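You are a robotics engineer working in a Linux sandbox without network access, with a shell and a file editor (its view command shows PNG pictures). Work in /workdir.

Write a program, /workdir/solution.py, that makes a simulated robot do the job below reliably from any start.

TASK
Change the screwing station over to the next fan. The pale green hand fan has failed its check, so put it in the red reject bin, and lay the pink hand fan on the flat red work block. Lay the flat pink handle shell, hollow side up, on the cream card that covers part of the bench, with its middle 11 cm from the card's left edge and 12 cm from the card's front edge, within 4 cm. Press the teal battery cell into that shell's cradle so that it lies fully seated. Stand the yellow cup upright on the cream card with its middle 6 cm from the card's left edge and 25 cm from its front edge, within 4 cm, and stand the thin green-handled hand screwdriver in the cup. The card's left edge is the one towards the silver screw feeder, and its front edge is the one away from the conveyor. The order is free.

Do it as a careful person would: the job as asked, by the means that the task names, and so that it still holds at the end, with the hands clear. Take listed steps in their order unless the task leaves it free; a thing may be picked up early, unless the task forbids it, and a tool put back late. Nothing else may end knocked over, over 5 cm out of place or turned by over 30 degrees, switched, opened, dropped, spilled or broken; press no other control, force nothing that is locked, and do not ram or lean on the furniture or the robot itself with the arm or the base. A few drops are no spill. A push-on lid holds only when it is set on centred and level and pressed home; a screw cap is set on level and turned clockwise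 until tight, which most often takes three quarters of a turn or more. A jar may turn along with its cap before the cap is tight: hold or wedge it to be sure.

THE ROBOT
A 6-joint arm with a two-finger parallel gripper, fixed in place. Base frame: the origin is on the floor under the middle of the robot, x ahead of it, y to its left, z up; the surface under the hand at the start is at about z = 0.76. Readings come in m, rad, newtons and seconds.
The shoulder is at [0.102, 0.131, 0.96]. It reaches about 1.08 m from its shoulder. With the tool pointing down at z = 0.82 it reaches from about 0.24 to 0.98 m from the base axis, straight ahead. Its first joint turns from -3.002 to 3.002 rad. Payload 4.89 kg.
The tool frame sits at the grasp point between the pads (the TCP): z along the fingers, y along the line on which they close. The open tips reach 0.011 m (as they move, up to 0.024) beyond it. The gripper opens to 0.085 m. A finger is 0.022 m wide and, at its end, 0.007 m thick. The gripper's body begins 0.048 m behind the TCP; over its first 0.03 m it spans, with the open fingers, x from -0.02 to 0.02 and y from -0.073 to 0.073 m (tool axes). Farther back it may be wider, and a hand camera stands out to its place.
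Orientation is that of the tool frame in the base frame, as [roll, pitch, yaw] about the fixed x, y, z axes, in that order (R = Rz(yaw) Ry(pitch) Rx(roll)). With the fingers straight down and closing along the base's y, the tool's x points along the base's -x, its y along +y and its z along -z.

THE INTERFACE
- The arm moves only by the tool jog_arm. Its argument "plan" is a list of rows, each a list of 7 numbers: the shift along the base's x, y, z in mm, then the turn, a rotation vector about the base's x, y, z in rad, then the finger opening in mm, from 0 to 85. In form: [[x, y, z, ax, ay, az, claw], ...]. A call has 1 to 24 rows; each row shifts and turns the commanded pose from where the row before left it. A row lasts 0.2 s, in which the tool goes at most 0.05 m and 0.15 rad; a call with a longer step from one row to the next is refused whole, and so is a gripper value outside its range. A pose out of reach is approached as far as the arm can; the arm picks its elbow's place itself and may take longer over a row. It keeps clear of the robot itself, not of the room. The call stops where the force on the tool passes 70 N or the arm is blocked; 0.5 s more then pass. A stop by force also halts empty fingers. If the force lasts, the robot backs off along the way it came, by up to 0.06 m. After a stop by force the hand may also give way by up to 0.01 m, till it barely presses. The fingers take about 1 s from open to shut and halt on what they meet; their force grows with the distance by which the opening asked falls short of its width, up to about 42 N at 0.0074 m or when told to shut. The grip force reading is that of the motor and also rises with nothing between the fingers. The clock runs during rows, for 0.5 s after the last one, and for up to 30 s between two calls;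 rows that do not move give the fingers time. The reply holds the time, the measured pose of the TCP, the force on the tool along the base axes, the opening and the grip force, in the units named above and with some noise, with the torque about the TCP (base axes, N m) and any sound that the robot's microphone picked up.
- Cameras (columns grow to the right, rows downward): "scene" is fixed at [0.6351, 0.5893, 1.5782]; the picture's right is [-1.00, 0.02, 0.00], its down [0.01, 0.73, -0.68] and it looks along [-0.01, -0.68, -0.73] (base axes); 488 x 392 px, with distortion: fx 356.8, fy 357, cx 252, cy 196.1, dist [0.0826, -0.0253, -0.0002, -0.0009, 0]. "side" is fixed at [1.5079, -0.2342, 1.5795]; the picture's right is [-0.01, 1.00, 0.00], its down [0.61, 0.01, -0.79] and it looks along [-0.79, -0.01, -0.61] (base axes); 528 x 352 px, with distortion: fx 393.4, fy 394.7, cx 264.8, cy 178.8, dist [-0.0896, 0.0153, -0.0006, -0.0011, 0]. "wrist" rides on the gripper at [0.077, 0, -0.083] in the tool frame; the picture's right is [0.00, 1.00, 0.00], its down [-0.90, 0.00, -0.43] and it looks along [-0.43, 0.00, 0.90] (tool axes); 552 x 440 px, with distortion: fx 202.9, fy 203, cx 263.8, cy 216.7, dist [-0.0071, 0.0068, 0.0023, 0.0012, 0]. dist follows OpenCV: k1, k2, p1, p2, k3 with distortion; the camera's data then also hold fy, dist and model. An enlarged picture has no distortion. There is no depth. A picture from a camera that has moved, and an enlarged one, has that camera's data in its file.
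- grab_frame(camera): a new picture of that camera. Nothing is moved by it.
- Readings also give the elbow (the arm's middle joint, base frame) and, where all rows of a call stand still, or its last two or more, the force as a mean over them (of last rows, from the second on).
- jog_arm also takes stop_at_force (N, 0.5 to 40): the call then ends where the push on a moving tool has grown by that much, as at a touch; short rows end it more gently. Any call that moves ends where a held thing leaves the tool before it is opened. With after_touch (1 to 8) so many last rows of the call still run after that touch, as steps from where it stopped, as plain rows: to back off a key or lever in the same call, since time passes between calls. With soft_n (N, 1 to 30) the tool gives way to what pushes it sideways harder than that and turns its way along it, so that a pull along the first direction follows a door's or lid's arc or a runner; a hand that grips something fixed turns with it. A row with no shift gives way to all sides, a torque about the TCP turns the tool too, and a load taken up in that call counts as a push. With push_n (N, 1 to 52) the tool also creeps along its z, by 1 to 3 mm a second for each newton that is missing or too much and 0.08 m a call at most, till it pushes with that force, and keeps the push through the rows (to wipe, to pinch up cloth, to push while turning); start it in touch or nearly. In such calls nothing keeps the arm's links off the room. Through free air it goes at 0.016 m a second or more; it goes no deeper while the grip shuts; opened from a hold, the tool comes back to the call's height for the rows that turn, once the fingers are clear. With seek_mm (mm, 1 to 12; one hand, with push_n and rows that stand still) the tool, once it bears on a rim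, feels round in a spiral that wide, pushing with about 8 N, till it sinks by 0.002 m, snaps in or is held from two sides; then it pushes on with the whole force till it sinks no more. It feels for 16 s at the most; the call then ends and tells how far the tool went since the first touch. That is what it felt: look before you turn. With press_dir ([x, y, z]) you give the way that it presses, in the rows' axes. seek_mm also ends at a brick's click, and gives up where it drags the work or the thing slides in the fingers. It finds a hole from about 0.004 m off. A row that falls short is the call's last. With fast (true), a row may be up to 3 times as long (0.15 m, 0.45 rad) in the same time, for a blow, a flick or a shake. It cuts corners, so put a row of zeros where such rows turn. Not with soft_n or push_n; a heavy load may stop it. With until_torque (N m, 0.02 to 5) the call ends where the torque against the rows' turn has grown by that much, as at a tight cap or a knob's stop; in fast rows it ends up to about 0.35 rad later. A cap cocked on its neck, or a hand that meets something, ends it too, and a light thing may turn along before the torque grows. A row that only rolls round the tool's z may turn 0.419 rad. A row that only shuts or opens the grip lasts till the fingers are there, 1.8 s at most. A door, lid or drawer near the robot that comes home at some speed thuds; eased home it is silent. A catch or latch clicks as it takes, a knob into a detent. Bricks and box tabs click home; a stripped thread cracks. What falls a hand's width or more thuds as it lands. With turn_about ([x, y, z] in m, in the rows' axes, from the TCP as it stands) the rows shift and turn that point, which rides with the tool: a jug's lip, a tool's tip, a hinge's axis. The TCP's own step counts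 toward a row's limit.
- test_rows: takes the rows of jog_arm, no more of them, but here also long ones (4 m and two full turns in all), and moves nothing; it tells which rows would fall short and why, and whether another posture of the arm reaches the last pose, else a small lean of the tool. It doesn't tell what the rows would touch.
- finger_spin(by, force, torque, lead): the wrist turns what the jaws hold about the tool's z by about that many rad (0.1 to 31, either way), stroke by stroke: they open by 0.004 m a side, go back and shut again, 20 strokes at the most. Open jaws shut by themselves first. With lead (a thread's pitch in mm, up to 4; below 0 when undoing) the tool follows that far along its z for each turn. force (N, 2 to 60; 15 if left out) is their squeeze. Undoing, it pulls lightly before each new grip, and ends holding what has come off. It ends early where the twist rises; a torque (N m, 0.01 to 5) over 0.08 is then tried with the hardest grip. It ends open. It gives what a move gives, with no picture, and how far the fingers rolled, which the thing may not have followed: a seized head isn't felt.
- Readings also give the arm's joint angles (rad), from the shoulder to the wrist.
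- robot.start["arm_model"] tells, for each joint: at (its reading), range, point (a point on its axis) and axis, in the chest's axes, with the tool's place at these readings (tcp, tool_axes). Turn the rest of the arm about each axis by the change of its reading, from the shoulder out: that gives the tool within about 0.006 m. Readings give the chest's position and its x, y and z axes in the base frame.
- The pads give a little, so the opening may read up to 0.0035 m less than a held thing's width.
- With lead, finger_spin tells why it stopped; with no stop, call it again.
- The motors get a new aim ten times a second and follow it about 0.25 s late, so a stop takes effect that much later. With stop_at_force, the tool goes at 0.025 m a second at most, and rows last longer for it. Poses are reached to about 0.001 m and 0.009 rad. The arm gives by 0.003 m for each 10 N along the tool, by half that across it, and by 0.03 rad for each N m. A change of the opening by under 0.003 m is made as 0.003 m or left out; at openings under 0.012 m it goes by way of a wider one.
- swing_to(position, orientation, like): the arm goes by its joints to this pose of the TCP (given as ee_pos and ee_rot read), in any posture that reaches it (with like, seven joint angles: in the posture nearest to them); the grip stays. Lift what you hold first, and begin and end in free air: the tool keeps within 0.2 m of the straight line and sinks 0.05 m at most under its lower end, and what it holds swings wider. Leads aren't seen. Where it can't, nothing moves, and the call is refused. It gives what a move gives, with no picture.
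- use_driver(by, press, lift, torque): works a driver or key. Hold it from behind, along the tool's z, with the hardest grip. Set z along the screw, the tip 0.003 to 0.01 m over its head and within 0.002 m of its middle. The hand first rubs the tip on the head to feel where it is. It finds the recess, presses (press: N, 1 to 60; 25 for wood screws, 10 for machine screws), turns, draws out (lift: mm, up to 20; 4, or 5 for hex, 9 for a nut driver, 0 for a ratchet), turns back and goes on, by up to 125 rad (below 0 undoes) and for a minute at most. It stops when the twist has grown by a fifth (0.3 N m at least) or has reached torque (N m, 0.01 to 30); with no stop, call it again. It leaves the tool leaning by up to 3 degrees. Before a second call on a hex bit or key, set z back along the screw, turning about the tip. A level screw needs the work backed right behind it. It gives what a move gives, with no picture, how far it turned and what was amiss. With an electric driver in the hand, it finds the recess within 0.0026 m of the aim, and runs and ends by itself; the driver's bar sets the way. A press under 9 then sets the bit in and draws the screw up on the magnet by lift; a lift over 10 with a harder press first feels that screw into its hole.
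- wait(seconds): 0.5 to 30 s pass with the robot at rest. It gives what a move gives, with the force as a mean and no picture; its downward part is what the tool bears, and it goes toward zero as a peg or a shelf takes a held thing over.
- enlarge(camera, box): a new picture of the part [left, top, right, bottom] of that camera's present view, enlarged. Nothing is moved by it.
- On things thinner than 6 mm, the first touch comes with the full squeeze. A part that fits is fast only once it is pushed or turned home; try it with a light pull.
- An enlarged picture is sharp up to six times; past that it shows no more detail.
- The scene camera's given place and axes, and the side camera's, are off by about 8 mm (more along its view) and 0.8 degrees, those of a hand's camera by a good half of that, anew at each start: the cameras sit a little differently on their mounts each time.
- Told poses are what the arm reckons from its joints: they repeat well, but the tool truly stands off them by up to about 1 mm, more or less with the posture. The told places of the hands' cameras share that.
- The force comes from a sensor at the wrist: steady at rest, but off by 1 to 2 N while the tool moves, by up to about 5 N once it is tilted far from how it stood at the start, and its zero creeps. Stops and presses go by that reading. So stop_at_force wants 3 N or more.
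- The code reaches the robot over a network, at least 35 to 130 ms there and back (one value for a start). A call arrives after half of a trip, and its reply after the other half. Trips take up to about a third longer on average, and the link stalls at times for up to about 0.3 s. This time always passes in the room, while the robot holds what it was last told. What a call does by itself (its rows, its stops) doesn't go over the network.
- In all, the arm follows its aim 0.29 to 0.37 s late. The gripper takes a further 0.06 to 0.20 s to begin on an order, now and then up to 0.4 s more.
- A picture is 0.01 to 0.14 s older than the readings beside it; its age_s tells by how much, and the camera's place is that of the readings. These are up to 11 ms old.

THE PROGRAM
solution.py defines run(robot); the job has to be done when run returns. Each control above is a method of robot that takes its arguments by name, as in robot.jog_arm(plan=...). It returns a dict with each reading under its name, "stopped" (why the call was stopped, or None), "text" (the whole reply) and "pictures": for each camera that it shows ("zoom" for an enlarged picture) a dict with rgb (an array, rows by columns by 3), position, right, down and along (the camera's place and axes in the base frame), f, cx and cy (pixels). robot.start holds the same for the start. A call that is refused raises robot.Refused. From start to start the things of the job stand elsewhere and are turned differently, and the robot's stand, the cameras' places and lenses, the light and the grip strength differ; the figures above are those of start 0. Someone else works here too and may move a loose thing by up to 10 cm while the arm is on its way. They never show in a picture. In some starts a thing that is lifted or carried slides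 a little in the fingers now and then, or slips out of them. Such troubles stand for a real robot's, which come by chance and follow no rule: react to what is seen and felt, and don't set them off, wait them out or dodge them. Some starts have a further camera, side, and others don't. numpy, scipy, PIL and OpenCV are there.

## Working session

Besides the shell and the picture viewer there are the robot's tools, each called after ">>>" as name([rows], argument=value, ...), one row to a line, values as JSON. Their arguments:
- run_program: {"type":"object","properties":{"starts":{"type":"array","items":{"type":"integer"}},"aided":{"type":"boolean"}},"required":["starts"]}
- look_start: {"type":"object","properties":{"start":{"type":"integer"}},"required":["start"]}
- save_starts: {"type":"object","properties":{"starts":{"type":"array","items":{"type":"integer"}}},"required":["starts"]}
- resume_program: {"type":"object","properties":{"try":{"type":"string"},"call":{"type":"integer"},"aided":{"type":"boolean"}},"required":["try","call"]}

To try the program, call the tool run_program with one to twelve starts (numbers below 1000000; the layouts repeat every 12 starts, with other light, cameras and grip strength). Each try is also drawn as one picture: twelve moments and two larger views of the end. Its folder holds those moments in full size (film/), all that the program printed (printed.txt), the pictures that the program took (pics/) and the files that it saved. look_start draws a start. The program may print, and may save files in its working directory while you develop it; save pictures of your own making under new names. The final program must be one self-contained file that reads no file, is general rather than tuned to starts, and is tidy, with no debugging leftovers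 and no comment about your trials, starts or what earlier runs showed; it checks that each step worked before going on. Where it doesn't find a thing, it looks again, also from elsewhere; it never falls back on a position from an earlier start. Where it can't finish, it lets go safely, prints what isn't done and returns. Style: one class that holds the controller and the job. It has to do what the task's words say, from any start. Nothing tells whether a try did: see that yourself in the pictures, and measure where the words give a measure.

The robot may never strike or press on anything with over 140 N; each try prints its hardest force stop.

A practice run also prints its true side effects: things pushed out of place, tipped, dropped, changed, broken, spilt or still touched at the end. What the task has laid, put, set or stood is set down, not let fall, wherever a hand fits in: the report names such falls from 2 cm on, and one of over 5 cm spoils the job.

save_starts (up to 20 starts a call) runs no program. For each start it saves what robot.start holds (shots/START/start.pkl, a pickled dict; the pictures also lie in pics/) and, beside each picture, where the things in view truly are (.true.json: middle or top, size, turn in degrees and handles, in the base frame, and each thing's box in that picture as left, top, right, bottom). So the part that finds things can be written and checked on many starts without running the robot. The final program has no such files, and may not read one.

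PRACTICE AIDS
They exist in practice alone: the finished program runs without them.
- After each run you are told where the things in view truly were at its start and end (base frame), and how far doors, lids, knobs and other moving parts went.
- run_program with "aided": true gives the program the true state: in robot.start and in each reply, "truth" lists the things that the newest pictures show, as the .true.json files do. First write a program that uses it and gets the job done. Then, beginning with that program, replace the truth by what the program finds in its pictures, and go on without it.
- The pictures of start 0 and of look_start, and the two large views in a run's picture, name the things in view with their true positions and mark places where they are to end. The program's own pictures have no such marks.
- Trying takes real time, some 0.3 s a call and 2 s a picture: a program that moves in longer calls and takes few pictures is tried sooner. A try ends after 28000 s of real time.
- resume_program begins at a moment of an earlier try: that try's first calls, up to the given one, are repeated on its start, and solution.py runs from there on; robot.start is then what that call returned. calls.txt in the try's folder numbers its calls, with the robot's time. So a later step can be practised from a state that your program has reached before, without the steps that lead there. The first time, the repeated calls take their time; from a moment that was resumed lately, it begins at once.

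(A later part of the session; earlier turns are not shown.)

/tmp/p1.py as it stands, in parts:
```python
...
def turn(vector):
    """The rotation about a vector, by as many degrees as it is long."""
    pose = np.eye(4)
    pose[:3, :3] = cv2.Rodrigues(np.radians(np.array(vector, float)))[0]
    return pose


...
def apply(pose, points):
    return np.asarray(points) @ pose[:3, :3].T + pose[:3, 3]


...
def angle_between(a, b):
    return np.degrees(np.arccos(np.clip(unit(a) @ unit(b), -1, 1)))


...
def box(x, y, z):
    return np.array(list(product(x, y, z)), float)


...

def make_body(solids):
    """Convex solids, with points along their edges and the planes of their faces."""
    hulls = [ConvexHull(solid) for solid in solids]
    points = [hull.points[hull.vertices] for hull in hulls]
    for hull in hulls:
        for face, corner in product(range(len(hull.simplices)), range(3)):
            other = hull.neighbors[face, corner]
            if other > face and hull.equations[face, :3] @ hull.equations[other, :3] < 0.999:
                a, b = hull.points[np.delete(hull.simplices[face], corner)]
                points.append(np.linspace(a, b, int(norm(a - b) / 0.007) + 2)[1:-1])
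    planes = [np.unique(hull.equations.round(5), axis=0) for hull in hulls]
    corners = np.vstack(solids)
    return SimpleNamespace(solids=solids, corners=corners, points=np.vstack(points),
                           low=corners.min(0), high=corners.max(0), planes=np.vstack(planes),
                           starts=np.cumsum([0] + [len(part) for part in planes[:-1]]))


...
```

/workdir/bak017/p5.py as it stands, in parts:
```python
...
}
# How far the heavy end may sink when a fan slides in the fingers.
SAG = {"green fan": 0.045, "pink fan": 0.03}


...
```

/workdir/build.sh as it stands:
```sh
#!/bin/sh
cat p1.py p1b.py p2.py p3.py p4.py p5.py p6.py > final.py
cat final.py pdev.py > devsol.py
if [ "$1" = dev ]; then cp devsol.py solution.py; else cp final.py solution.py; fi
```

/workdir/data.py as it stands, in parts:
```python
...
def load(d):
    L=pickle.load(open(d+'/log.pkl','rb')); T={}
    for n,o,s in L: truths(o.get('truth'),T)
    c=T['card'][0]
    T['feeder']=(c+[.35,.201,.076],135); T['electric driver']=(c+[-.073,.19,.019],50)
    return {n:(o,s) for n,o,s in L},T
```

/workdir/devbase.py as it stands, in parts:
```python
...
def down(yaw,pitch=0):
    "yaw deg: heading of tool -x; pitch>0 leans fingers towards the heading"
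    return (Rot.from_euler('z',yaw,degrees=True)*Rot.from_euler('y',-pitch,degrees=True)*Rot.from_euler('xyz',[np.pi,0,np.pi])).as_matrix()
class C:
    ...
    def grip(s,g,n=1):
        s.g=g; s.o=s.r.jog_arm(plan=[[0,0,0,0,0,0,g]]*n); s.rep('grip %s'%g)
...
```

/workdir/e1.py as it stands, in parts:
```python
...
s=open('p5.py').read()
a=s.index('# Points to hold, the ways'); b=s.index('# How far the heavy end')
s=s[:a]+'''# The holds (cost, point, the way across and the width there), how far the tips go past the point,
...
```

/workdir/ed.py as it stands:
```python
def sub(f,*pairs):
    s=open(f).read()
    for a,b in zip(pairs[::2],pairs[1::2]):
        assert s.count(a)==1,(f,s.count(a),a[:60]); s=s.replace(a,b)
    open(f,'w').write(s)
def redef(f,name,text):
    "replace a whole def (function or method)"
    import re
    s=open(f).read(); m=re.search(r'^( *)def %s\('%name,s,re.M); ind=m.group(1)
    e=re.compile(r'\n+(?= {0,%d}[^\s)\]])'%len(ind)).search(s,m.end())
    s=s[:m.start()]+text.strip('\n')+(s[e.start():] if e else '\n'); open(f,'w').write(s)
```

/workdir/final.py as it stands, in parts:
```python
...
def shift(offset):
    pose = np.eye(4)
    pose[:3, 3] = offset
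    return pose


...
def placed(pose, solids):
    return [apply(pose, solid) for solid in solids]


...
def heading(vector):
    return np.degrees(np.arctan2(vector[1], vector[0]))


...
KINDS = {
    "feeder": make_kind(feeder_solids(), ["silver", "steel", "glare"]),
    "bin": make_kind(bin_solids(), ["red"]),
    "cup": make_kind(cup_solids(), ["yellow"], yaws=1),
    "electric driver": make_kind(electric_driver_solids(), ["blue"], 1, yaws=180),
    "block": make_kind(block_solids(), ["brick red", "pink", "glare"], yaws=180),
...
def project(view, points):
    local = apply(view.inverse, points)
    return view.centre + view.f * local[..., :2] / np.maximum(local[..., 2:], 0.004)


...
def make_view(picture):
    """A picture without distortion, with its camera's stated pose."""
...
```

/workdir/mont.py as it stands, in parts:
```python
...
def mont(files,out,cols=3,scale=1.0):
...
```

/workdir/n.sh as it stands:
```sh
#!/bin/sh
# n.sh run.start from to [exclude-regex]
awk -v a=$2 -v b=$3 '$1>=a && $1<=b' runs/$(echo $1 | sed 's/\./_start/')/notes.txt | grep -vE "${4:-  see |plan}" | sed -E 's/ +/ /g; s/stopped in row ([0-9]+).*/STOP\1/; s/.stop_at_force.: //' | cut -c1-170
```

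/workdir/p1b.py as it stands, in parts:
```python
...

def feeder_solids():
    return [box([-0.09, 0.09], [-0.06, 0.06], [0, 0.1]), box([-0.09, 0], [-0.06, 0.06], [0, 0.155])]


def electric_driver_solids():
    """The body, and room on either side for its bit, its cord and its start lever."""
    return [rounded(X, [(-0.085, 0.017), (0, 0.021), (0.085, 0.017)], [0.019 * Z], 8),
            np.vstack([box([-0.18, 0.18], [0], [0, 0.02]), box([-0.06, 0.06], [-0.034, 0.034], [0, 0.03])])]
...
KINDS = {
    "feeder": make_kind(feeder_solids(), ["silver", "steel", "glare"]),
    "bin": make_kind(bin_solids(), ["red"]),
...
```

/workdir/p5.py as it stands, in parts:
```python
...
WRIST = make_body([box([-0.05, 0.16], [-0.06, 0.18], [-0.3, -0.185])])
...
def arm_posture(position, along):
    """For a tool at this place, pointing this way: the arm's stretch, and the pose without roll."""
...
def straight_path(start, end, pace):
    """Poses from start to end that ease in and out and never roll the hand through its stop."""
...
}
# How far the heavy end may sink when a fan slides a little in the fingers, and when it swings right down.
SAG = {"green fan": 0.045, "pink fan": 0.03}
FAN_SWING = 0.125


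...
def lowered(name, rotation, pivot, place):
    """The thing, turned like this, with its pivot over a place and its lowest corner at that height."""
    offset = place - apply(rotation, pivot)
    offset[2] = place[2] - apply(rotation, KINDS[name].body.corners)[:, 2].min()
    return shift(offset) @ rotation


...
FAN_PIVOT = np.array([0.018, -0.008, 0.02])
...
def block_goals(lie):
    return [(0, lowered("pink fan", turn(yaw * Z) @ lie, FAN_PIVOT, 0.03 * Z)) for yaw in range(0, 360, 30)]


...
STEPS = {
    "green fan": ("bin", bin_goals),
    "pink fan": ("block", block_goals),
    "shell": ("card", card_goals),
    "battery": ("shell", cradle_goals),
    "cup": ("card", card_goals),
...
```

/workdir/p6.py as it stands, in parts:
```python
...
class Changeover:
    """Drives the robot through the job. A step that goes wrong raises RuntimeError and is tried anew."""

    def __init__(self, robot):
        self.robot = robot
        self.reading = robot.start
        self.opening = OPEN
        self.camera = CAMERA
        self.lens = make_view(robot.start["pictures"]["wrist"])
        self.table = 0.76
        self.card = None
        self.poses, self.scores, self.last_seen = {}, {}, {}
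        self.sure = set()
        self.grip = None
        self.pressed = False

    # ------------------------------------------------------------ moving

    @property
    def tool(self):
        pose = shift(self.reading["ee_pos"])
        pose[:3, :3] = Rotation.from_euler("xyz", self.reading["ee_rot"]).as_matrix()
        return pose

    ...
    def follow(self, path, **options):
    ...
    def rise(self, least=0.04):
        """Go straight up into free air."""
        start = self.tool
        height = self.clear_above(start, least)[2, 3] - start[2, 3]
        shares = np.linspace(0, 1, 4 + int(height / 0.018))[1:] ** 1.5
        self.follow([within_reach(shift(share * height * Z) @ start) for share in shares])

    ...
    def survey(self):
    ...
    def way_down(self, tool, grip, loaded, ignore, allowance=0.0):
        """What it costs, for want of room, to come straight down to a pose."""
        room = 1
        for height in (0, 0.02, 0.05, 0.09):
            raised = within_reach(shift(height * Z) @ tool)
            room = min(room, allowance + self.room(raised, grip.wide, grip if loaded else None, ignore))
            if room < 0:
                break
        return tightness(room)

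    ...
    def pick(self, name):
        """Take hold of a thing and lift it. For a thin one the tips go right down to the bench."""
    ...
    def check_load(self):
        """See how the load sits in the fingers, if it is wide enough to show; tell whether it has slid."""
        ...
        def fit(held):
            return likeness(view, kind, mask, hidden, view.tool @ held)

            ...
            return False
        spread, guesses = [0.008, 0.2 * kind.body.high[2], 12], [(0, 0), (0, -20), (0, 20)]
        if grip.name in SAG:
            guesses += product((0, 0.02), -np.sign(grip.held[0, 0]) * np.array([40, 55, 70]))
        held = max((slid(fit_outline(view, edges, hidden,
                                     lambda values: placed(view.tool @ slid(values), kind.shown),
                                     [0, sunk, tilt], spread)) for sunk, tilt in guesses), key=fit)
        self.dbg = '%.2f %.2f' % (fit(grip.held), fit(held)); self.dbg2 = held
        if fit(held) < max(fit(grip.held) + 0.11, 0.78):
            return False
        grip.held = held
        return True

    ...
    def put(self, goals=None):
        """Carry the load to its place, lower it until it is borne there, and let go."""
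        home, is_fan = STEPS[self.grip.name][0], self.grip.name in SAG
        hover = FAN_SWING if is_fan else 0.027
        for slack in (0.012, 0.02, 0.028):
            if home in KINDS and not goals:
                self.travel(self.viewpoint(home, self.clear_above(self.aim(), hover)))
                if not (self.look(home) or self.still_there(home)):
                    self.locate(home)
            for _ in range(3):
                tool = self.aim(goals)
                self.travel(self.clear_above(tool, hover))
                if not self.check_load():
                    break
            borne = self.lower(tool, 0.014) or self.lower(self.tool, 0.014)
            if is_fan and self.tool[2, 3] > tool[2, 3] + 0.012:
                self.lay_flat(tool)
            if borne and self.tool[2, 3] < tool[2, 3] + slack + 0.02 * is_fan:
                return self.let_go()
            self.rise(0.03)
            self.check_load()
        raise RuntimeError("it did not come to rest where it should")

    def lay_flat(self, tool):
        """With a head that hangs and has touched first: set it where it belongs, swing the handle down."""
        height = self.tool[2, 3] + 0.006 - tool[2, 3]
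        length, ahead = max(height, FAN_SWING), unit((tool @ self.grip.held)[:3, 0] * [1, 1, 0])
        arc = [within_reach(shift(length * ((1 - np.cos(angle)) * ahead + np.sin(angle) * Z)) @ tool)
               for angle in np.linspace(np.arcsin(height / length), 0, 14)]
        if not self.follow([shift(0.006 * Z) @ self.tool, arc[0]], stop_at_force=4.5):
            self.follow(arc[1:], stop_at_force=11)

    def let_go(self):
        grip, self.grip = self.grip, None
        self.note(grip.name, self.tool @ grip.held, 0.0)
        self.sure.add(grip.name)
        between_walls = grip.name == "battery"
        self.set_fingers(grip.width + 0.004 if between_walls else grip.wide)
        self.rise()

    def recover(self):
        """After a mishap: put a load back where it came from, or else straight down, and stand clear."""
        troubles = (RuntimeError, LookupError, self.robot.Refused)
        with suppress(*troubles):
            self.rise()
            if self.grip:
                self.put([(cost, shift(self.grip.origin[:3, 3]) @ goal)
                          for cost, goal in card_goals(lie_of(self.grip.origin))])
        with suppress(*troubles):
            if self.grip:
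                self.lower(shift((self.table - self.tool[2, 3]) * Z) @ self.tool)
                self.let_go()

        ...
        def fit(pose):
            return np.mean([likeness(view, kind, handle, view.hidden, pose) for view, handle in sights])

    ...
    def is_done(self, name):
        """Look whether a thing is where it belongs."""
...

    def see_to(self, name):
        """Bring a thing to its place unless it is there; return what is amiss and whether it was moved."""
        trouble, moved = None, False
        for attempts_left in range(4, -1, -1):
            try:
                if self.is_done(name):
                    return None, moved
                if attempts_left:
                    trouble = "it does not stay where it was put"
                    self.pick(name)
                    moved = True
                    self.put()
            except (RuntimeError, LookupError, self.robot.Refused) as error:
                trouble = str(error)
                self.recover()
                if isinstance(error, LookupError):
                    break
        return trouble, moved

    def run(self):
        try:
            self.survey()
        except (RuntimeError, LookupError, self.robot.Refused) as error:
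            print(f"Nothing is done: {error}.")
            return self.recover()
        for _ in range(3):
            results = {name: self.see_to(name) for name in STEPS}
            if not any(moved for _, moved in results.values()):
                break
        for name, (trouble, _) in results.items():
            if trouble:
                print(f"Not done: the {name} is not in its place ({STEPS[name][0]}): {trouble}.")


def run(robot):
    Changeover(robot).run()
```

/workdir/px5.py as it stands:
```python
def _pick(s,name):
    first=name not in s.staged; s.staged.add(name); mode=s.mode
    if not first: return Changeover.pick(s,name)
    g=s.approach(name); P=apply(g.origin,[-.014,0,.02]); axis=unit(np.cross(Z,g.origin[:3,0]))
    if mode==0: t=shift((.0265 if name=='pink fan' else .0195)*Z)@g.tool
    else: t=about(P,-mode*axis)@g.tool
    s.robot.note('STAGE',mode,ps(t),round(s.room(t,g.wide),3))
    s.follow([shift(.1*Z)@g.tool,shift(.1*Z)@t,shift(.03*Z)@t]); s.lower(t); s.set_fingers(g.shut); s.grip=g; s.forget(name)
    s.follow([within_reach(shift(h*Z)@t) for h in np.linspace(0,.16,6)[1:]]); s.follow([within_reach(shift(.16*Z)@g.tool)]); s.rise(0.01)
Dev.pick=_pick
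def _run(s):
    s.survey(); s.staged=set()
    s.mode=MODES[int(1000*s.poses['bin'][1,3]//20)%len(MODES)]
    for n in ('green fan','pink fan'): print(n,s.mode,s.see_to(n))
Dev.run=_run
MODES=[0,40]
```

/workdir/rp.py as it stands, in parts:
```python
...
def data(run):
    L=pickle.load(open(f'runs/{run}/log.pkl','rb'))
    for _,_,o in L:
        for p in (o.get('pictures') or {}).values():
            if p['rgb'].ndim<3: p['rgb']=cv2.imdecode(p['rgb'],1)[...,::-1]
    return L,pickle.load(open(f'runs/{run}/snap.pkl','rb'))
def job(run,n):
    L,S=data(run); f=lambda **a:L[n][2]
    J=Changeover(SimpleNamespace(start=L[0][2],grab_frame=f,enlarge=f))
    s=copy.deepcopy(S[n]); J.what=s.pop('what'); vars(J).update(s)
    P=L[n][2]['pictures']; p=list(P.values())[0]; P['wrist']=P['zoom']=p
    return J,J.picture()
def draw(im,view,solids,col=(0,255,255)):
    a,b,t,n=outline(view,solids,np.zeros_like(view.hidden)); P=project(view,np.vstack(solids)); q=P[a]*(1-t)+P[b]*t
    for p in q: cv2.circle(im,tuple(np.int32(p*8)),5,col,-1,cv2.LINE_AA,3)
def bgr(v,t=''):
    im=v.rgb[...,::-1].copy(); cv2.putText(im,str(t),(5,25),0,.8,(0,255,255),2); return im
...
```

```bash
cd /workdir && export OMP_NUM_THREADS=1; cat > fe.py <<'E'
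from rp import *
import glob
ims=[]
for r in sorted(glob.glob('runs/014*')+glob.glob('runs/017*')):
    r=r[5:]; S=pickle.load(open(f'runs/{r}/snap.pkl','rb')); N=open(f'runs/{r}/notes.txt').read().split('\n')
    n=[int(l.split()[0]) for l in N if 'pick pink' in l][0]; s=S[max(k for k in S if k<=n)]
    F=s['poses']['feeder']; B=s['poses']['block']; print(r,(F-B)[:2,3].round(3),round(heading(F[:3,0])),'%.2f'%s['scores']['feeder'])
    if r[-2:] in('72','87','82'):
        k=[int(l.split()[0]) for l in N if 'SEE feeder' in l][0]; J,v=job(r,k); im=bgr(v,r); draw(im,v,placed(F,KINDS['feeder'].body.solids)); ims.append(im)
        L,_=data(r); v=make_view(L[0][2]['pictures']['side' if 'side' in L[0][2]['pictures'] else 'scene']); c=project(v,F[:3,3]+.07*Z); k=4
        M=np.float32([[k,0,276-k*c[0]],[0,k,220-k*c[1]]]); v.rgb=cv2.warpAffine(v.rgb,M,(552,440),flags=cv2.INTER_CUBIC); v.hidden=np.zeros((440,552),bool); v.f*=k; v.centre=v.centre*k+M[:,2]
        im=bgr(v,r); draw(im,v,placed(F,KINDS['feeder'].body.solids)); ims.append(im)
mont(ims,'v/a.png',3,.7)
E
python3 fe.py
```

```text
014_start72 [ 0.118 -0.178] 136 0.87
014_start73 [ 0.118 -0.18 ] 135 0.83
014_start74 [ 0.119 -0.18 ] 135 0.83
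014_start75 [ 0.118 -0.177] 135 0.85
014_start76 [ 0.117 -0.177] 135 0.87
014_start77 [ 0.119 -0.178] 135 0.86
014_start78 [ 0.117 -0.178] 136 0.89
014_start79 [ 0.118 -0.179] 135 0.89
014_start80 [ 0.117 -0.178] 135 0.86
014_start81 [ 0.117 -0.179] 136 0.90
014_start82 [ 0.117 -0.178] 135 0.86
014_start83 [ 0.118 -0.179] 135 0.85
017_start84 [ 0.118 -0.177] 136 0.86
017_start85 [ 0.117 -0.178] 136 0.86
017_start86 [ 0.119 -0.179] 135 0.87
017_start87 [ 0.119 -0.178] 135 0.85
017_start88 [ 0.118 -0.178] 135 0.86
017_start89 [ 0.117 -0.179] 136 0.89
```

View /workdir/v/a.png

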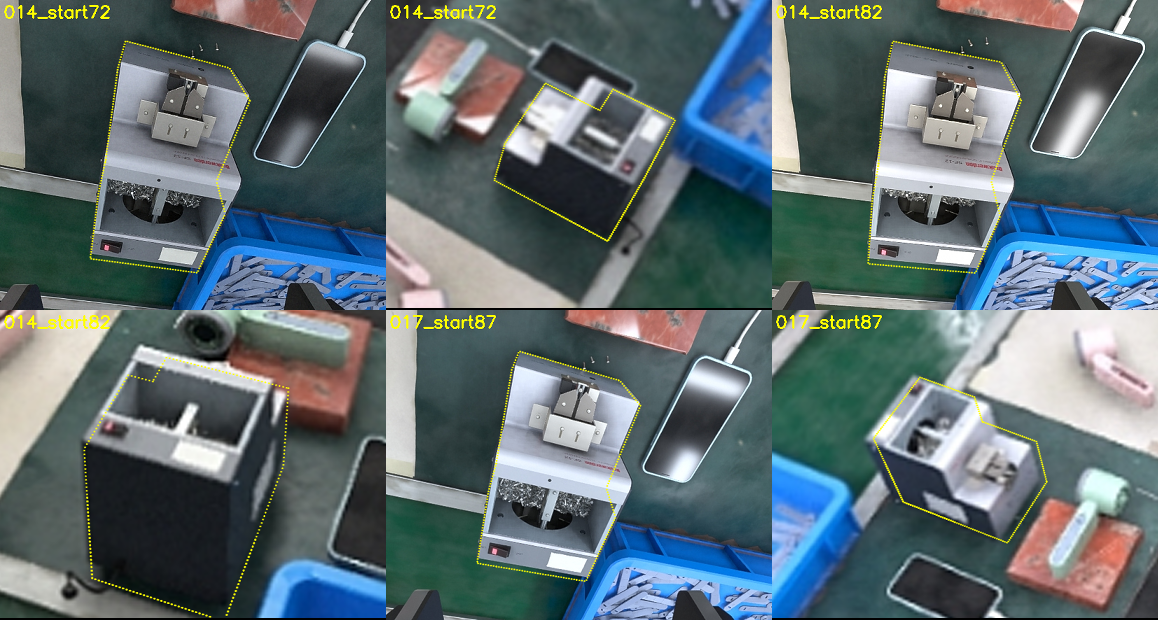

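```bash
cd /workdir && export OMP_NUM_THREADS=1; python3 - <<'E'
from ed import *
import re
redef('p1b.py','feeder_solids','''
def feeder_solids():
    """The housing, and room for the rail on its low front."""
    width = [-0.06, 0.06]
    return [box([-0.09, 0.09], width, [0, 0.1]), box([-0.09, 0], width, [0, 0.155]),
            np.vstack([box([0, 0.025], width, [0, 0.155]), box([0.09], [-0.025, 0.025], [0, 0.13])])]
''')
sub('p1b.py','["silver", "steel", "glare"])','["silver", "steel", "glare"], 2)')
sub('p1.py','\n\n\n\ndef make_body','\n\n\ndef make_body')
sub('p5.py','''# How far the heavy end may sink when a fan slides a little in the fingers, and when it swings right down.
SAG = {"green fan": 0.045, "pink fan": 0.03}
FAN_SWING = 0.125
''','''# How far the heavy end may sink when a fan slides in the fingers.
SAG = {"green fan": 0.06, "pink fan": 0.07}
''','''    return [(0, lowered("pink fan", turn(yaw * Z) @ lie, FAN_PIVOT, 0.03 * Z)) for yaw in range(0, 360, 30)]
''','''    """Poses on the block: level, or head first for a fan that hangs steeply in the fingers."""
    return [(dip / 4, lowered("pink fan", turn(yaw * Z) @ turn(dip * Y) @ lie, FAN_PIVOT, 0.03 * Z))
            for yaw, dip in product(range(0, 360, 30), (0, 12, 24))]
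''')
s=open('p6.py').read(); a=s.index('    def lay_flat'); b=s.index('    def let_go'); open('p6.py','w').write(s[:a]+s[b:])
sub('p6.py','''        home, is_fan = STEPS[self.grip.name][0], self.grip.name in SAG
        hover = FAN_SWING if is_fan else 0.027
''','''        home, sag = STEPS[self.grip.name][0], SAG.get(self.grip.name, 0)
        hover = 0.027 + sag
''','''            if is_fan and self.tool[2, 3] > tool[2, 3] + 0.012:
                self.lay_flat(tool)
            if borne and self.tool[2, 3] < tool[2, 3] + slack + 0.02 * is_fan:
''','''            if slack < self.tool[2, 3] - tool[2, 3] < 0.7 * sag:
                # A drooping head has touched first: a little more force swings the handle down.
                self.follow(straight_path(self.tool, tool, 0.005), stop_at_force=11)
            if borne and self.tool[2, 3] < tool[2, 3] + slack:
''','max(fit(grip.held) + 0.11, 0.78)','max(fit(grip.held) + 0.11, 0.72)',
'''        room = 1
''','''        room = apply(arm_posture(tool[:3, 3], tool[:3, 2])[1], WRIST.corners)[:, 2].min() - self.table
''')
E
cat > rl4.py <<'E'
from rp import *
import glob,re
for d in sys.argv[1:]:
  for r in sorted(glob.glob('runs/'+d)):
    N=open(r+'/notes.txt').read().split('\n'); r=r[5:]
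    for i,l in enumerate(N):
        if re.search('load (.* fan|shell|cup)',l):
            n=int(l.split()[0]); J,v=job(r,n); h=J.grip.held; J.dbg=''; res=J.check_load()
            if not J.dbg: print(r,n,'none'); continue
            dd=J.dbg2@inv(h); P=J.tool@J.dbg2
            T=[x for x in N[:i] if ' held ' in x]; t=''
            if T: m=re.search(r'\] \S+ (\S+) \[(.*?)\]',T[-1]); t='true tilt %s'%m.group(1)
            if res or 'True' in l or float(J.dbg[:4])<.75: print(r[:3],r[9:],n,J.grip.name[0],'True' in l,res,J.dbg,(1000*dd[[0,2],3]).round(),round(np.degrees(np.arctan2(dd[0,2],dd[0,0]))),'| tilt',round(angle_between(P[:3,2],Z)),t)
E
(python3 rl4.py '010*' > o0.txt 2>&1 &) ; python3 rl4.py '014*' '017_start8[45689]'; sleep 5; cat o0.txt; cat tp.py | head -40
```

```text
014 79 135 c True True 0.83 0.97 [2. 4.] -1 | tilt 1 
from final import *
import sys,time
D=[((.615,-.587),(.786,.142),(.528,-.206),(.678,-.032)),((.615,-.587),(.947,.106),(.451,-.104),(.699,-.043)),((.651,-.622),(1.008,.243),(.452,-.406),(.733,-.12)),((.58,-.551),(.877,.218),(.473,-.234),(.678,-.06)),((.615,-.587),(.885,.148),(.423,-.219),(.722,-.1)),((.615,-.587),(.97,.249),(.357,-.242),(.729,-.088)),((.615,-.587),(1.02,.2),(.319,-.327),(.67,-.057)),((.58,-.551),(.922,.176),(.366,-.383),(.636,-.004)),((.58,-.551),(.892,.271),(.474,-.176),(.679,-.03)),((.58,-.551),(.967,.178),(.442,-.095),(.71,-.048)),((.615,-.657),(1.015,.074),(.542,-.318),(.711,-.127)),((.651,-.551),(1.001,.152),(.551,-.061),(.745,-.035))]
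D=np.array(D); R=turn(-45*Z)[:2,:2]; rel=(D[:,1:]-D[:,:1])@R; lo,hi=rel.min(0)-.02,rel.max(0)+.02
def layout(seed,move=False,gap=.008):
    rng=np.random.default_rng(seed)
    c=np.r_[np.array([.615,-.587])+R@[rng.choice([-.05,0,.05]),rng.choice([-.05,0,0,0,.05])],.76]
    P={'feeder':shift(c+[.35,.201,0])@turn(135*Z),'electric driver':shift(c+[-.073,.19,0])@turn(50*Z),'block':shift(c+[.233,.375,0])@turn(48*Z),'green fan':shift(c+[.232,.373,.03])@turn(-135*Z),
       'pink fan':shift(c+[.07,.102,0])@turn(-57*Z)@KINDS['pink fan'].rests[1],'battery':shift(c+[-.014,.393,0])@turn(133*Z),'screwdriver':shift(c+[.065,.345,0])@turn(SD*Z)}
    ok=lambda k,p:all(clearance(KINDS[k].body,shift(.0*Z)@p,KINDS[o].body,P[o])>gap for o in P if o!=k)
    for i,k in enumerate(('bin','shell','cup')):
        while 1:
            p=shift(c+np.r_[R@rng.uniform(lo[i],hi[i]),0])@turn(rng.uniform(0,360)*Z)
            if ok(k,p) and norm(p[:2,3])<1.07: P[k]=p; break
    mv=''
    if move:
        k=mv=rng.choice(['shell','battery','cup','screwdriver','pink fan'])
        while 1:
            p=shift(turn(rng.uniform(0,360)*Z)[:3,0]*rng.uniform(.04,.1))@P[k]@turn(rng.uniform(-20,20)*Z)
            if ok(k,p): P[k]=p; break
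    return c,P,mv
SD=float(sys.argv[3]) if len(sys.argv)>3 else -136
if __name__=='__main__':
  print(lo.round(2).tolist(),hi.round(2).tolist())
  for seed in range(int(sys.argv[1]),int(sys.argv[2])):
    J=Changeover.__new__(Changeover); J.table=.76; J.grip=None
    c,J.poses,mv=layout(seed,True)
    J.card=SimpleNamespace(frame=shift(c)@turn(-45*Z)@shift([.015,-.07,0]),size=np.array([.435,.59]),left=1)
    for n in STEPS:
        t=arm_posture(J.poses[n][:3,3]+.17*Z,-Z)[1]; J.reading={'ee_pos':t[:3,3],'ee_rot':Rotation.from_matrix(t[:3,:3]).as_euler('xyz')}
        try:
            g=J.choose_grip(n); t=J.plan([g],J.goals(n,g.origin))[1]
            r=J.room(g.tool,g.wide,None,{n})
            if r<.004 or g.width==.065: print(seed,mv,'tight',n,round(r,4),g.width)
            J.poses[n]=t@g.held
        except RuntimeError:
            near={o:round(clearance(KINDS[n].body,J.poses[n],KINDS[o].body,J.poses[o],.08),3) for o in J.poses if o!=n}
            print(seed,mv,'FAIL',n,J.poses[n][:2,3].round(3),{o:float(v) for o,v in near.items() if v<.06},flush=True); break
  print('cpu',time.process_time())Traceback (most recent call last):
  File "/workdir/rl4.py", line 12, in <module>
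    if T: m=re.search(r'\] \S+ (\S+) \[(.*?)\]',T[-1]); t='true tilt %s'%m.group(1)
                                                                         ^^^^^^^
AttributeError: 'NoneType' object has no attribute 'group'
```

```bash
cd /workdir && export OMP_NUM_THREADS=1; sed -i "s/t='true tilt %s'%m.group(1)/t=m and 'true tilt %s'%m.group(1)/" rl4.py; python3 - <<'E'
from ed import *
redef('p6.py','see_to','''
    def see_to(self, name):
        """Bring a thing to its place unless it is there; return what is amiss, if anything."""
        trouble = self.troubles.get(name) or "it does not stay where it was put"
        for attempts_left in range(4, -1, -1):
            try:
                if self.is_done(name):
                    return None
                if not attempts_left or self.attempts.count(name) == 7:
                    break
                self.attempts.append(name)
                self.pick(name)
                self.put()
            except self.mishaps as error:
                trouble = str(error)
                self.recover()
                if isinstance(error, LookupError):
                    break
        return trouble
''')
s=open('p6.py').read(); a=s.index('    def run(self)'); b=s.index('\n\ndef run(robot)')
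open('p6.py','w').write(s[:a]+'''    def run(self):
        """Go through the steps, and through them again until a whole round finds nothing left to do."""
        try:
            self.survey()
        except self.mishaps as error:
            print(f"Nothing is done: {error}.")
            return self.recover()
        for _ in range(3):
            attempts_before = len(self.attempts)
            for name, (home, _) in STEPS.items():
                self.troubles[name] = f"nor is the {home}" if self.troubles.get(home) else self.see_to(name)
            if len(self.attempts) == attempts_before:
                break
        for name, trouble in self.troubles.items():
            if trouble:
                print(f"Not done: the {name} is not in its place ({STEPS[name][0]}); {trouble}.")
'''+s[b:])
sub('p6.py','''        self.pressed = False

''','''        self.pressed = False
        self.attempts, self.troubles = [], {}

''','''        self.reading = robot.start
''','''        self.mishaps = (RuntimeError, LookupError, robot.Refused)
        self.reading = robot.start
''','''        troubles = (RuntimeError, LookupError, self.robot.Refused)
        with suppress(*troubles):
            self.rise()''','''        with suppress(*self.mishaps):
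            self.rise()''','with suppress(*troubles):','with suppress(*self.mishaps):',
'''    """Drives the robot through the job. A step that goes wrong raises RuntimeError and is tried anew."""''',
'''    """Drives the robot through the job.

    A step that goes wrong raises RuntimeError and is tried anew at once. One that finds no thing
    or no free way raises LookupError and is put off until the other steps are done.
    """''')
E
./build.sh dev; (python3 rl4.py '010*' > o0.txt 2>&1 &) ; python3 rl4.py '017_start8[45689]'; python3 tp.py 0 40 -46; cat o0.txt
```

```text
[[-0.41, 0.62], [-0.48, -0.05], [-0.37, 0.39]] [[-0.21, 0.88], [-0.25, 0.3], [-0.24, 0.47]]
18 pink fan tight shell 0.0005 0.04
31 battery tight battery 0.0109 0.065
cpu 194.93482791
Traceback (most recent call last):
  File "/workdir/rl4.py", line 8, in <module>
    n=int(l.split()[0]); J,v=job(r,n); h=J.grip.held; J.dbg=''; res=J.check_load()
                             ~~~^^^^^
  File "/workdir/rp.py", line 14, in job
    J=Changeover(SimpleNamespace(start=L[0][2],grab_frame=f,enlarge=f))
  File "<string>", line 735, in __init__
AttributeError: 'types.SimpleNamespace' object has no attribute 'Refused'Traceback (most recent call last):
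  File "/workdir/rl4.py", line 8, in <module>
    n=int(l.split()[0]); J,v=job(r,n); h=J.grip.held; J.dbg=''; res=J.check_load()
                             ~~~^^^^^
  File "/workdir/rp.py", line 14, in job
    J=Changeover(SimpleNamespace(start=L[0][2],grab_frame=f,enlarge=f))
  File "<string>", line 735, in __init__
AttributeError: 'types.SimpleNamespace' object has no attribute 'Refused'
```

```bash
cd /workdir && export OMP_NUM_THREADS=1; sed -i 's/grab_frame=f,enlarge=f/grab_frame=f,enlarge=f,Refused=KeyError/' rp.py; cat > build.sh <<'E'
#!/bin/sh
cat p1.py p1b.py p2.py p3.py p4.py p5.py p6.py | grep -v 'self.dbg' > final.py
cat p1.py p1b.py p2.py p3.py p4.py p5.py p6.py pdev.py > devsol.py
if [ "$1" = dev ]; then cp devsol.py solution.py; else cp final.py solution.py; fi
E
(python3 rl4.py '010*' > o0.txt 2>&1 &) ; python3 rl4.py '017_start8[45689]'; sleep 20; cat o0.txt; sed -i 's/MODES=\[0,40\]/MODES=[28,40]/' px5.py; ./build.sh dev; cat px5.py >> solution.py
```

```text
017 84 103 s True True 0.69 0.97 [ 4. -4.] -15 | tilt 15 true tilt 22
017 85 52 g True True 0.80 0.98 [5. 4.] -8 | tilt 18 true tilt 16
017 85 131 s True True 0.86 0.99 [-0.  8.] -2 | tilt 3 true tilt 178
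010 60 36 g True True 0.82 0.96 [4. 5.] -8 | tilt 12 true tilt 8
010 63 38 g True True 0.79 0.91 [4. 5.] -6 | tilt 10 true tilt 8
010 68 121 c True True 0.81 0.95 [1. 5.] 1 | tilt 1 true tilt 1
```

>>> run_program(starts=[72,73,75], aided=true)

```text
start 72: the program ran to its end; ended at 171 s after 80 calls; force stops 0; side effects: none; picture: runs/020_start72/film.png
truly, at the start (base frame, m): finished hand fan middle [0.847, -0.214, 0.81], turned -135.0 degrees; reject bin top [0.786, 0.142, 0.764], turned 58.0 degrees; screwless hand fan middle [0.685, -0.485, 0.784], turned -57.0 degrees; red work block top [0.848, -0.212, 0.79], turned -135.0 degrees; handle shell middle [0.528, -0.206, 0.766], turned -42.0 degrees; cream card cover top [0.615, -0.587, 0.76], turned -135.0 degrees; battery cell middle [0.601, -0.194, 0.769], turned 43.0 degrees; handle shell top [0.517, -0.196, 0.762], turned -42.0 degrees; screw cup middle [0.678, -0.032, 0.81], turned 28.0 degrees; small screwdriver middle [0.68, -0.242, 0.764], turned -136.0 degrees; screw cup top [0.678, -0.032, 0.764], turned 28.0 degrees; electric screwdriver middle [0.542, -0.397, 0.779], turned -130.0 degrees; driver bit middle [0.631, -0.292, 0.777], turned to -0.0 degrees (shut 0.0, open 360.0); start lever middle [0.563, -0.417, 0.779], turned to -0.0 degrees (shut 0.0, open 6.0)
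truly, at the end (base frame, m): finished hand fan middle [0.82, 0.121, 0.787], turned 150.0 degrees; screwless hand fan middle [0.831, -0.209, 0.803], turned -12.0 degrees; red work block top [0.849, -0.212, 0.79], turned -135.0 degrees; handle shell middle [0.528, -0.206, 0.766], turned -42.0 degrees; cream card cover top [0.615, -0.587, 0.76], turned -135.0 degrees; battery cell middle [0.601, -0.194, 0.769], turned 43.0 degrees; handle shell top [0.517, -0.196, 0.762], turned -42.0 degrees; screw cup middle [0.678, -0.032, 0.81], turned 28.0 degrees; small screwdriver middle [0.68, -0.242, 0.764], turned -136.0 degrees; screw cup top [0.678, -0.032, 0.764], turned 28.0 degrees; fan impeller middle [0.903, -0.225, 0.837], turned to 4.0 degrees (shut 0.0, open 360.0); fan head middle [0.907, -0.226, 0.831], turned to 41.3 degrees (shut 0.0, open 80.0); red work block middle [0.849, -0.212, 0.775], turned -132.0 degrees; rail brush middle [0.98, -0.4, 0.884], turned to -0.0 degrees (shut -30.0, open 30.0); small screw middle [0.743, -0.187, 0.761], turned -15.0 degrees; charging plug middle [0.982, -0.163, 0.765], turned -136.0 degrees
truly, parts that move: driver bit turns from 0 (shut) to 360 (open) degrees: -0 at the start, -0 to -0 on the way, -0 at the end; start lever turns from 0 (shut) to 6 (open) degrees: -0 at the start, -0 to -0 on the way, -0 at the end; fan head turns from 0 (shut) to 80 (open) degrees: 40 at the start, 0 to 41.3 on the way, 41.3 at the end; fan impeller turns from 0 (shut) to 360 (open) degrees: -0 at the start, -2.2 to 4.1 on the way, 4 at the end; feeder switch turns from -12 (shut) to 12 (open) degrees: 12 at the start, 12 to 12 on the way, 12 at the end; rail brush turns from -30 (shut) to 30 (open) degrees: -0 at the start, -0 to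 -0 on the way, -0 at the end; feeder drum turns from 0 (shut) to 360 (open) degrees: -0 at the start, -0 to -0 on the way, -0 at the end; fan button slides from 0 (shut) to 1 (open) mm: -0 at the start, -0 to -0 on the way, -0 at the end
green fan 40 None
 58  131.4 TROUBLE the pink fan slipped out of the fingers
pink fan 40 None

start 73: the program ran to its end; ended at 196 s after 92 calls; force stops 0; side effects: none; picture: runs/020_start73/film.png
truly, at the start (base frame, m): finished hand fan middle [0.847, -0.214, 0.81], turned -135.0 degrees; reject bin top [0.947, 0.106, 0.764], turned -26.0 degrees; screwless hand fan middle [0.685, -0.485, 0.784], turned -57.0 degrees; red work block top [0.848, -0.212, 0.79], turned -135.0 degrees; handle shell middle [0.451, -0.104, 0.766], turned 44.0 degrees; cream card cover top [0.615, -0.587, 0.76], turned -135.0 degrees; battery cell middle [0.601, -0.194, 0.769], turned 43.0 degrees; handle shell top [0.44, -0.114, 0.762], turned 44.0 degrees; screw cup middle [0.699, -0.043, 0.81], turned -68.0 degrees; small screwdriver middle [0.68, -0.242, 0.764], turned -136.0 degrees; screw cup top [0.699, -0.043, 0.764], turned -68.0 degrees
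truly, at the end (base frame, m): finished hand fan middle [0.936, 0.073, 0.787], turned 63.0 degrees; reject bin top [0.947, 0.106, 0.764], turned -26.0 degrees; screwless hand fan middle [0.848, -0.204, 0.813], turned -14.0 degrees; red work block top [0.848, -0.212, 0.79], turned -135.0 degrees; handle shell middle [0.451, -0.104, 0.766], turned 44.0 degrees; cream card cover top [0.615, -0.587, 0.76], turned -135.0 degrees; battery cell middle [0.601, -0.194, 0.769], turned 43.0 degrees; handle shell top [0.44, -0.114, 0.762], turned 44.0 degrees; screw cup middle [0.699, -0.043, 0.81], turned -68.0 degrees; small screwdriver middle [0.68, -0.242, 0.764], turned -136.0 degrees; screw cup top [0.699, -0.043, 0.764], turned -68.0 degrees; fan head middle [0.918, -0.248, 0.818], turned to 39.9 degrees (shut 0.0, open 80.0); red work block middle [0.848, -0.212, 0.775], turned -132.0 degrees; rail brush middle [0.98, -0.4, 0.884], turned to -0.0 degrees (shut -30.0, open 30.0); small screw middle [0.909, -0.313, 0.761], turned 65.0 degrees; screw feeder middle [0.965, -0.385, 0.836], turned -135.0 degrees
truly, parts that move: fan head turns from 0 (shut) to 80 (open) degrees: 40 at the start, 0 to 40 on the way, 39.9 at the end; start lever turns from 0 (shut) to 6 (open) degrees: -0 at the start, -0 to -0 on the way, -0 at the end; direction switch slides from 0 (shut) to 8 (open) mm: -0 at the start, -0 to -0 on the way, -0 at the end; power switch turns from -28 (shut) to 28 (open) degrees: 28 at the start, 28 to 28 on the way, 28 at the end; driver bit turns from 0 (shut) to 360 (open) degrees: -0 at the start, -0 to -0 on the way, -0 at the end; fan impeller turns from 0 (shut) to 360 (open) degrees: -0 at the start, -2.4 to -0 on the way, -2.4 at the end; feeder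 switch turns from -12 (shut) to 12 (open) degrees: 12 at the start, 12 to 12 on the way, 12 at the end; rail brush turns from -30 (shut) to 30 (open) degrees: -0 at the start, -0 to -0 on the way, -0 at the end
green fan 40 None
pink fan 40 None

start 75: the program ran to its end; ended at 167 s after 74 calls; force stops 0; side effects: none; picture: runs/020_start75/film.png
truly, at the start (base frame, m): finished hand fan middle [0.812, -0.178, 0.81], turned -135.0 degrees; reject bin top [0.877, 0.218, 0.764], turned -164.0 degrees; screwless hand fan middle [0.65, -0.449, 0.784], turned -57.0 degrees; red work block top [0.813, -0.177, 0.79], turned -135.0 degrees; handle shell middle [0.473, -0.234, 0.766], turned -87.0 degrees; cream card cover top [0.58, -0.551, 0.76], turned -135.0 degrees; battery cell middle [0.565, -0.159, 0.769], turned 43.0 degrees; handle shell top [0.472, -0.219, 0.762], turned -87.0 degrees; screw cup middle [0.678, -0.06, 0.81], turned 114.0 degrees; small screwdriver middle [0.645, -0.207, 0.764], turned -136.0 degrees; screw cup top [0.678, -0.06, 0.764], turned 114.0 degrees; reject bin middle [0.877, 0.218, 0.822], turned -164.0 degrees; trim strip middle [0.819, -0.171, 0.829], turned -135.0 degrees; broken strip middle [0.864, 0.226, 0.765], turned -34.0 degrees
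truly, at the end (base frame, m): finished hand fan middle [0.863, 0.256, 0.787], turned -74.0 degrees; reject bin top [0.877, 0.218, 0.764], turned -164.0 degrees; screwless hand fan middle [0.795, -0.164, 0.813], turned -12.0 degrees; red work block top [0.813, -0.177, 0.79], turned -135.0 degrees; handle shell middle [0.473, -0.234, 0.766], turned -87.0 degrees; cream card cover top [0.58, -0.551, 0.76], turned -135.0 degrees; battery cell middle [0.565, -0.159, 0.769], turned 43.0 degrees; handle shell top [0.472, -0.219, 0.762], turned -87.0 degrees; screw cup middle [0.678, -0.06, 0.81], turned 114.0 degrees; small screwdriver middle [0.645, -0.207, 0.764], turned -136.0 degrees; screw cup top [0.678, -0.06, 0.764], turned 114.0 degrees; fan head middle [0.866, -0.206, 0.818], turned to 40.1 degrees (shut 0.0, open 80.0); red work block middle [0.813, -0.177, 0.775], turned -132.0 degrees; small screw middle [0.873, -0.267, 0.761], turned 85.0 degrees; rail brush middle [0.945, -0.365, 0.884], turned to -0.0 degrees (shut -30.0, open 30.0); small screw middle [0.874, -0.277, 0.761], turned 65.0 degrees
truly, parts that move: fan head turns from 0 (shut) to 80 (open) degrees: 40 at the start, 0 to 40.1 on the way, 40.1 at the end; start lever turns from 0 (shut) to 6 (open) degrees: -0 at the start, -0 to -0 on the way, -0 at the end; fan head turns from 0 (shut) to 80 (open) degrees: 40 at the start, 40 to 40 on the way, 40 at the end; fan head turns from 0 (shut) to 80 (open) degrees: 0 at the start, 0 to 0 on the way, 0 at the end; fan impeller turns from 0 (shut) to 360 (open) degrees: -0 at the start, -1.9 to -0 on the way, -1.9 at the end; feeder switch turns from -12 (shut) to 12 (open) degrees: 12 at the start, 12 to 12 on the way, 12 at the end; rail brush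 turns from -30 (shut) to 30 (open) degrees: -0 at the start, -0 to -0 on the way, -0 at the end; feeder drum turns from 0 (shut) to 360 (open) degrees: -0 at the start, -0 to -0 on the way, -0 at the end
green fan 28 None
pink fan 28 None
```

```bash
cd /workdir && python3 - <<'E'
import glob,re,numpy as np
for r in sorted(glob.glob('runs/01[89]*')+glob.glob('runs/020*'),key=lambda r:r[-2:]):
    out=[];cur=[]
    for l in open(r+'/notes.txt'):
        m=re.search(r'held (\w+) fan \[.*?\] \S+ \S+ \[(.*?)\]',l)
        if m: cur.append(np.array(m.group(2).split(),float)); nm=m.group(1)[0]
        if ('let_go' in l or 'TROUBLE' in l) and cur:
            out.append('%s%d:%s'%(nm,len(cur),'SLIP' if 'TROUBLE' in l else (np.mean(cur[-3:-1],0)-cur[0])[[0,2]].round(1))); cur=[]
    print(r[5:],*out)
E
./n.sh 020.72 56 80 "  see |plan|truth|still" | cut -c1-120
```

```text
019_start72 g7:[-0.8 -0.7] p14:[ 1.6 -3.5]
018_start72 g7:[-0.5  0.2] p1:SLIP p4:[ 0.2 -0.7]
020_start72 g7:[-1.   0.6] p1:SLIP p4:[-0.6  1.6]
018_start73 g8:[0.1 0.3] p1:SLIP p6:[-0.2  2.8]
019_start73 g8:[-0.5 -0.1] p14:[ 0.2 -1.9]
020_start73 g8:[0.4 0. ] p8:[0.4 0.1]
018_start74 g8:[-0.1  0.6] p7:[-0.9  0.8]
018_start75 g7:[-0.5  0.1] p8:[0.6 0.4]
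019_start75 g7:[-0.6  0.3] p9:[1.  0.5]
020_start75 g7:[0.3 0.2] p7:[ 0.5 -0.1]
019_start76 g9:[-0.7  4.5] p1:SLIP p4:[-0.3 -0.1]
018_start77 g8:[-0.2 -0.2] p8:[0.2 0.1]
018_start79 g8:[0.3 0.1] p8:[ 0.  -0.4]
 56 128.4 jog 7 {4.5} [0.6746, -0.4663, 0.7928] F [0.0, -1.3, 2.6] g 38.0 0.038 0.0 
 57 129.7 jog 1 [0.6746, -0.4663, 0.7929] F [-0.2, -1.4, 3.3] g 12.0 0.024 23.1 
 58 131.4 jog 5 [0.6731, -0.4661, 0.9513] F [0.1, -1.4, 1.6] g 12.0 0.012 0.1 STOP5
 58 131.4 held pink fan [0.738, -0.447, 0.774] -41.0 94 [ 98.9 65.1 148.3] 
 58 131.4 TROUBLE the pink fan slipped out of the fingers
 59 133.2 jog 5 [0.6732, -0.4663, 0.9918] F [-0.5, -1.1, 1.5] g 12.0 0.012 0.0 
 59 133.2 locate pink fan
 60 136.3 jog 12 [0.6732, -0.4664, 1.0407] F [0.1, 0.0, 0.3] g 85.0 0.0848 0.1 
 62 139.1 jog 7 [0.7603, -0.4681, 0.9641] F [0.3, -0.2, 0.2] g 85.0 0.0848 0.1 
 63 139.1 SEE pink fan True (0.7239 -0.4632 0.7744 y-40.8 p-2 t90) 0.99 d1.1
 63 139.1 is_done pink fan False
 64 142.1 jog 7 [0.7256, -0.4394, 0.8562] F [0.5, -0.3, 0.2] g 85.0 0.0848 0.0 
 65 142.1 SEE pink fan True (0.7237 -0.4623 0.7744 y-40.6 p-2 t90) 0.97 d1.0
 66 144.8 jog 4 [0.7258, -0.4377, 0.8248] F [0.0, 0.1, 0.8] g 54.0 0.054 0.0 
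 67 145.7 jog 1 [0.7258, -0.4377, 0.8248] F [0.1, 0.3, 0.8] g 54.0 0.054 0.1 
 69 148.4 jog 7 {4.5} [0.7265, -0.438, 0.7852] F [0.2, 0.7, 0.0] g 54.0 0.054 0.0 
 70 149.7 jog 1 [0.7265, -0.438, 0.7853] F [0.1, 1.0, 0.0] g 28.0 0.04 22.7 
 71 151.3 jog 4 [0.7259, -0.4376, 0.8152] F [0.0, 0.4, -1.2] g 28.0 0.04 22.2 
 71 151.3 held pink fan [0.736, -0.447, 0.804] -41.0 90 [-13.8 -0.6 11.2] 
 71 151.3 put
 72 156.2 jog 20 [0.8743, -0.2193, 1.0027] F [-0.2, 0.0, -1.8] g 28.0 0.04 23.3 
 72 156.2 held pink fan [0.888, -0.223, 0.991] -12.0 90 [-14.2 -0.7 11.7] 
 73 156.2 SEE block True (0.8482 -0.2131 0.7609 y47.8 p-0 t0) 0.91 d2.0
 74 158.8 jog 7 [0.8168, -0.207, 0.9518] F [-0.1, 0.0, -1.1] g 28.0 0.04 22.8 
 74 158.8 held pink fan [0.831, -0.211, 0.938] -12.0 90 [-14.7 -0.9 13.8] SLID [-0.5 -0.2 2.1]
 75 158.8 load pink fan False [0. 0. 0.] -0.0 0.89 0.92
 76 165.3 jog 21 {4.5} [0.8179, -0.2059, 0.823] F [0.1, -0.5, -1.4] g 28.0 0.04 22.6 STOP7
 76 165.3 held pink fan [0.832, -0.209, 0.81] -12.0 90 [-14.4 -0. 13. ] 
 76 165.3 let_go
 77 166.6 jog 1 [0.8179, -0.2059, 0.8227] F [0.2, -0.5, 0.3] g 54.0 0.0544 0.1 
 78 168.4 jog 5 [0.8177, -0.2064, 0.8729] F [-0.2, 0.0, -0.1] g 54.0 0.0544 0.0 
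 78 168.4 locate pink fan
 79 170.6 jog 7 [0.8618, -0.2157, 0.9641] F [0.1, 0.2, 0.5] g 85.0 0.0852 0.0 
 80 170.6 SEE pink fan True (0.8267 -0.2294 0.8044 y-11.4 p-2 t90) 0.87 d7.8
 80 170.6 is_done pink fan True
 80 170.6 end cpu 23
```

```bash
cd /workdir && export OMP_NUM_THREADS=1; ./build.sh; cat > sh.py <<'E'
from rp import *
import glob,re
ims=[]; out=[]
for r in sorted(glob.glob('runs/014*')+glob.glob('runs/017*')+glob.glob('runs/010*')+glob.glob('runs/009*')):
    r=r[5:]; N=open(f'runs/{r}/notes.txt').read().split('\n')
    ns=[int(l.split()[0]) for l in N if 'is_done shell' in l]
    for n in ns:
        J,v=job(r,n); L=[l for l in N if l.split()[:1]==[str(n)] and 'SEE shell True' in l]
        if not L: continue
        m=re.search(r'\((\S+) (\S+) (\S+) y(\S+)',L[-1]); P=shift(np.array(m.groups()[:3],float))@turn(float(m.group(4))*Z)
        G=np.dstack([*np.mgrid[-.07:.07:.0005,-.027:.027:.0005],np.full((280,108),.007)])
        im=cv2.remap(v.rgb,np.float32(project(v,apply(P,G))),None,cv2.INTER_LINEAR)
        out.append((r,n,im,SimpleNamespace(rgb=v.rgb,hidden=v.hidden,f=v.f,centre=v.centre,pose=v.pose,inverse=v.inverse),P))
pickle.dump(out,open('shells.pkl','wb')); print(len(out))
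for r,n,im,v,P in out[::2]+[o for o in out if o[0]=='017_start85']:
    im=np.ascontiguousarray(im.transpose(1,0,2)[...,::-1]); cv2.putText(im,'%s:%d'%(r[9:],n),(2,14),0,.5,(0,255,255),1); ims.append(im)
while len(ims)%7: ims.append(ims[0]*0)
cv2.imwrite('v/a.png',cv2.resize(np.vstack([np.hstack(ims[i:i+7]) for i in range(0,len(ims),7)]),None,fx=.7,fy=.7,interpolation=cv2.INTER_AREA))
E
python3 sh.py
```

```text
140
```

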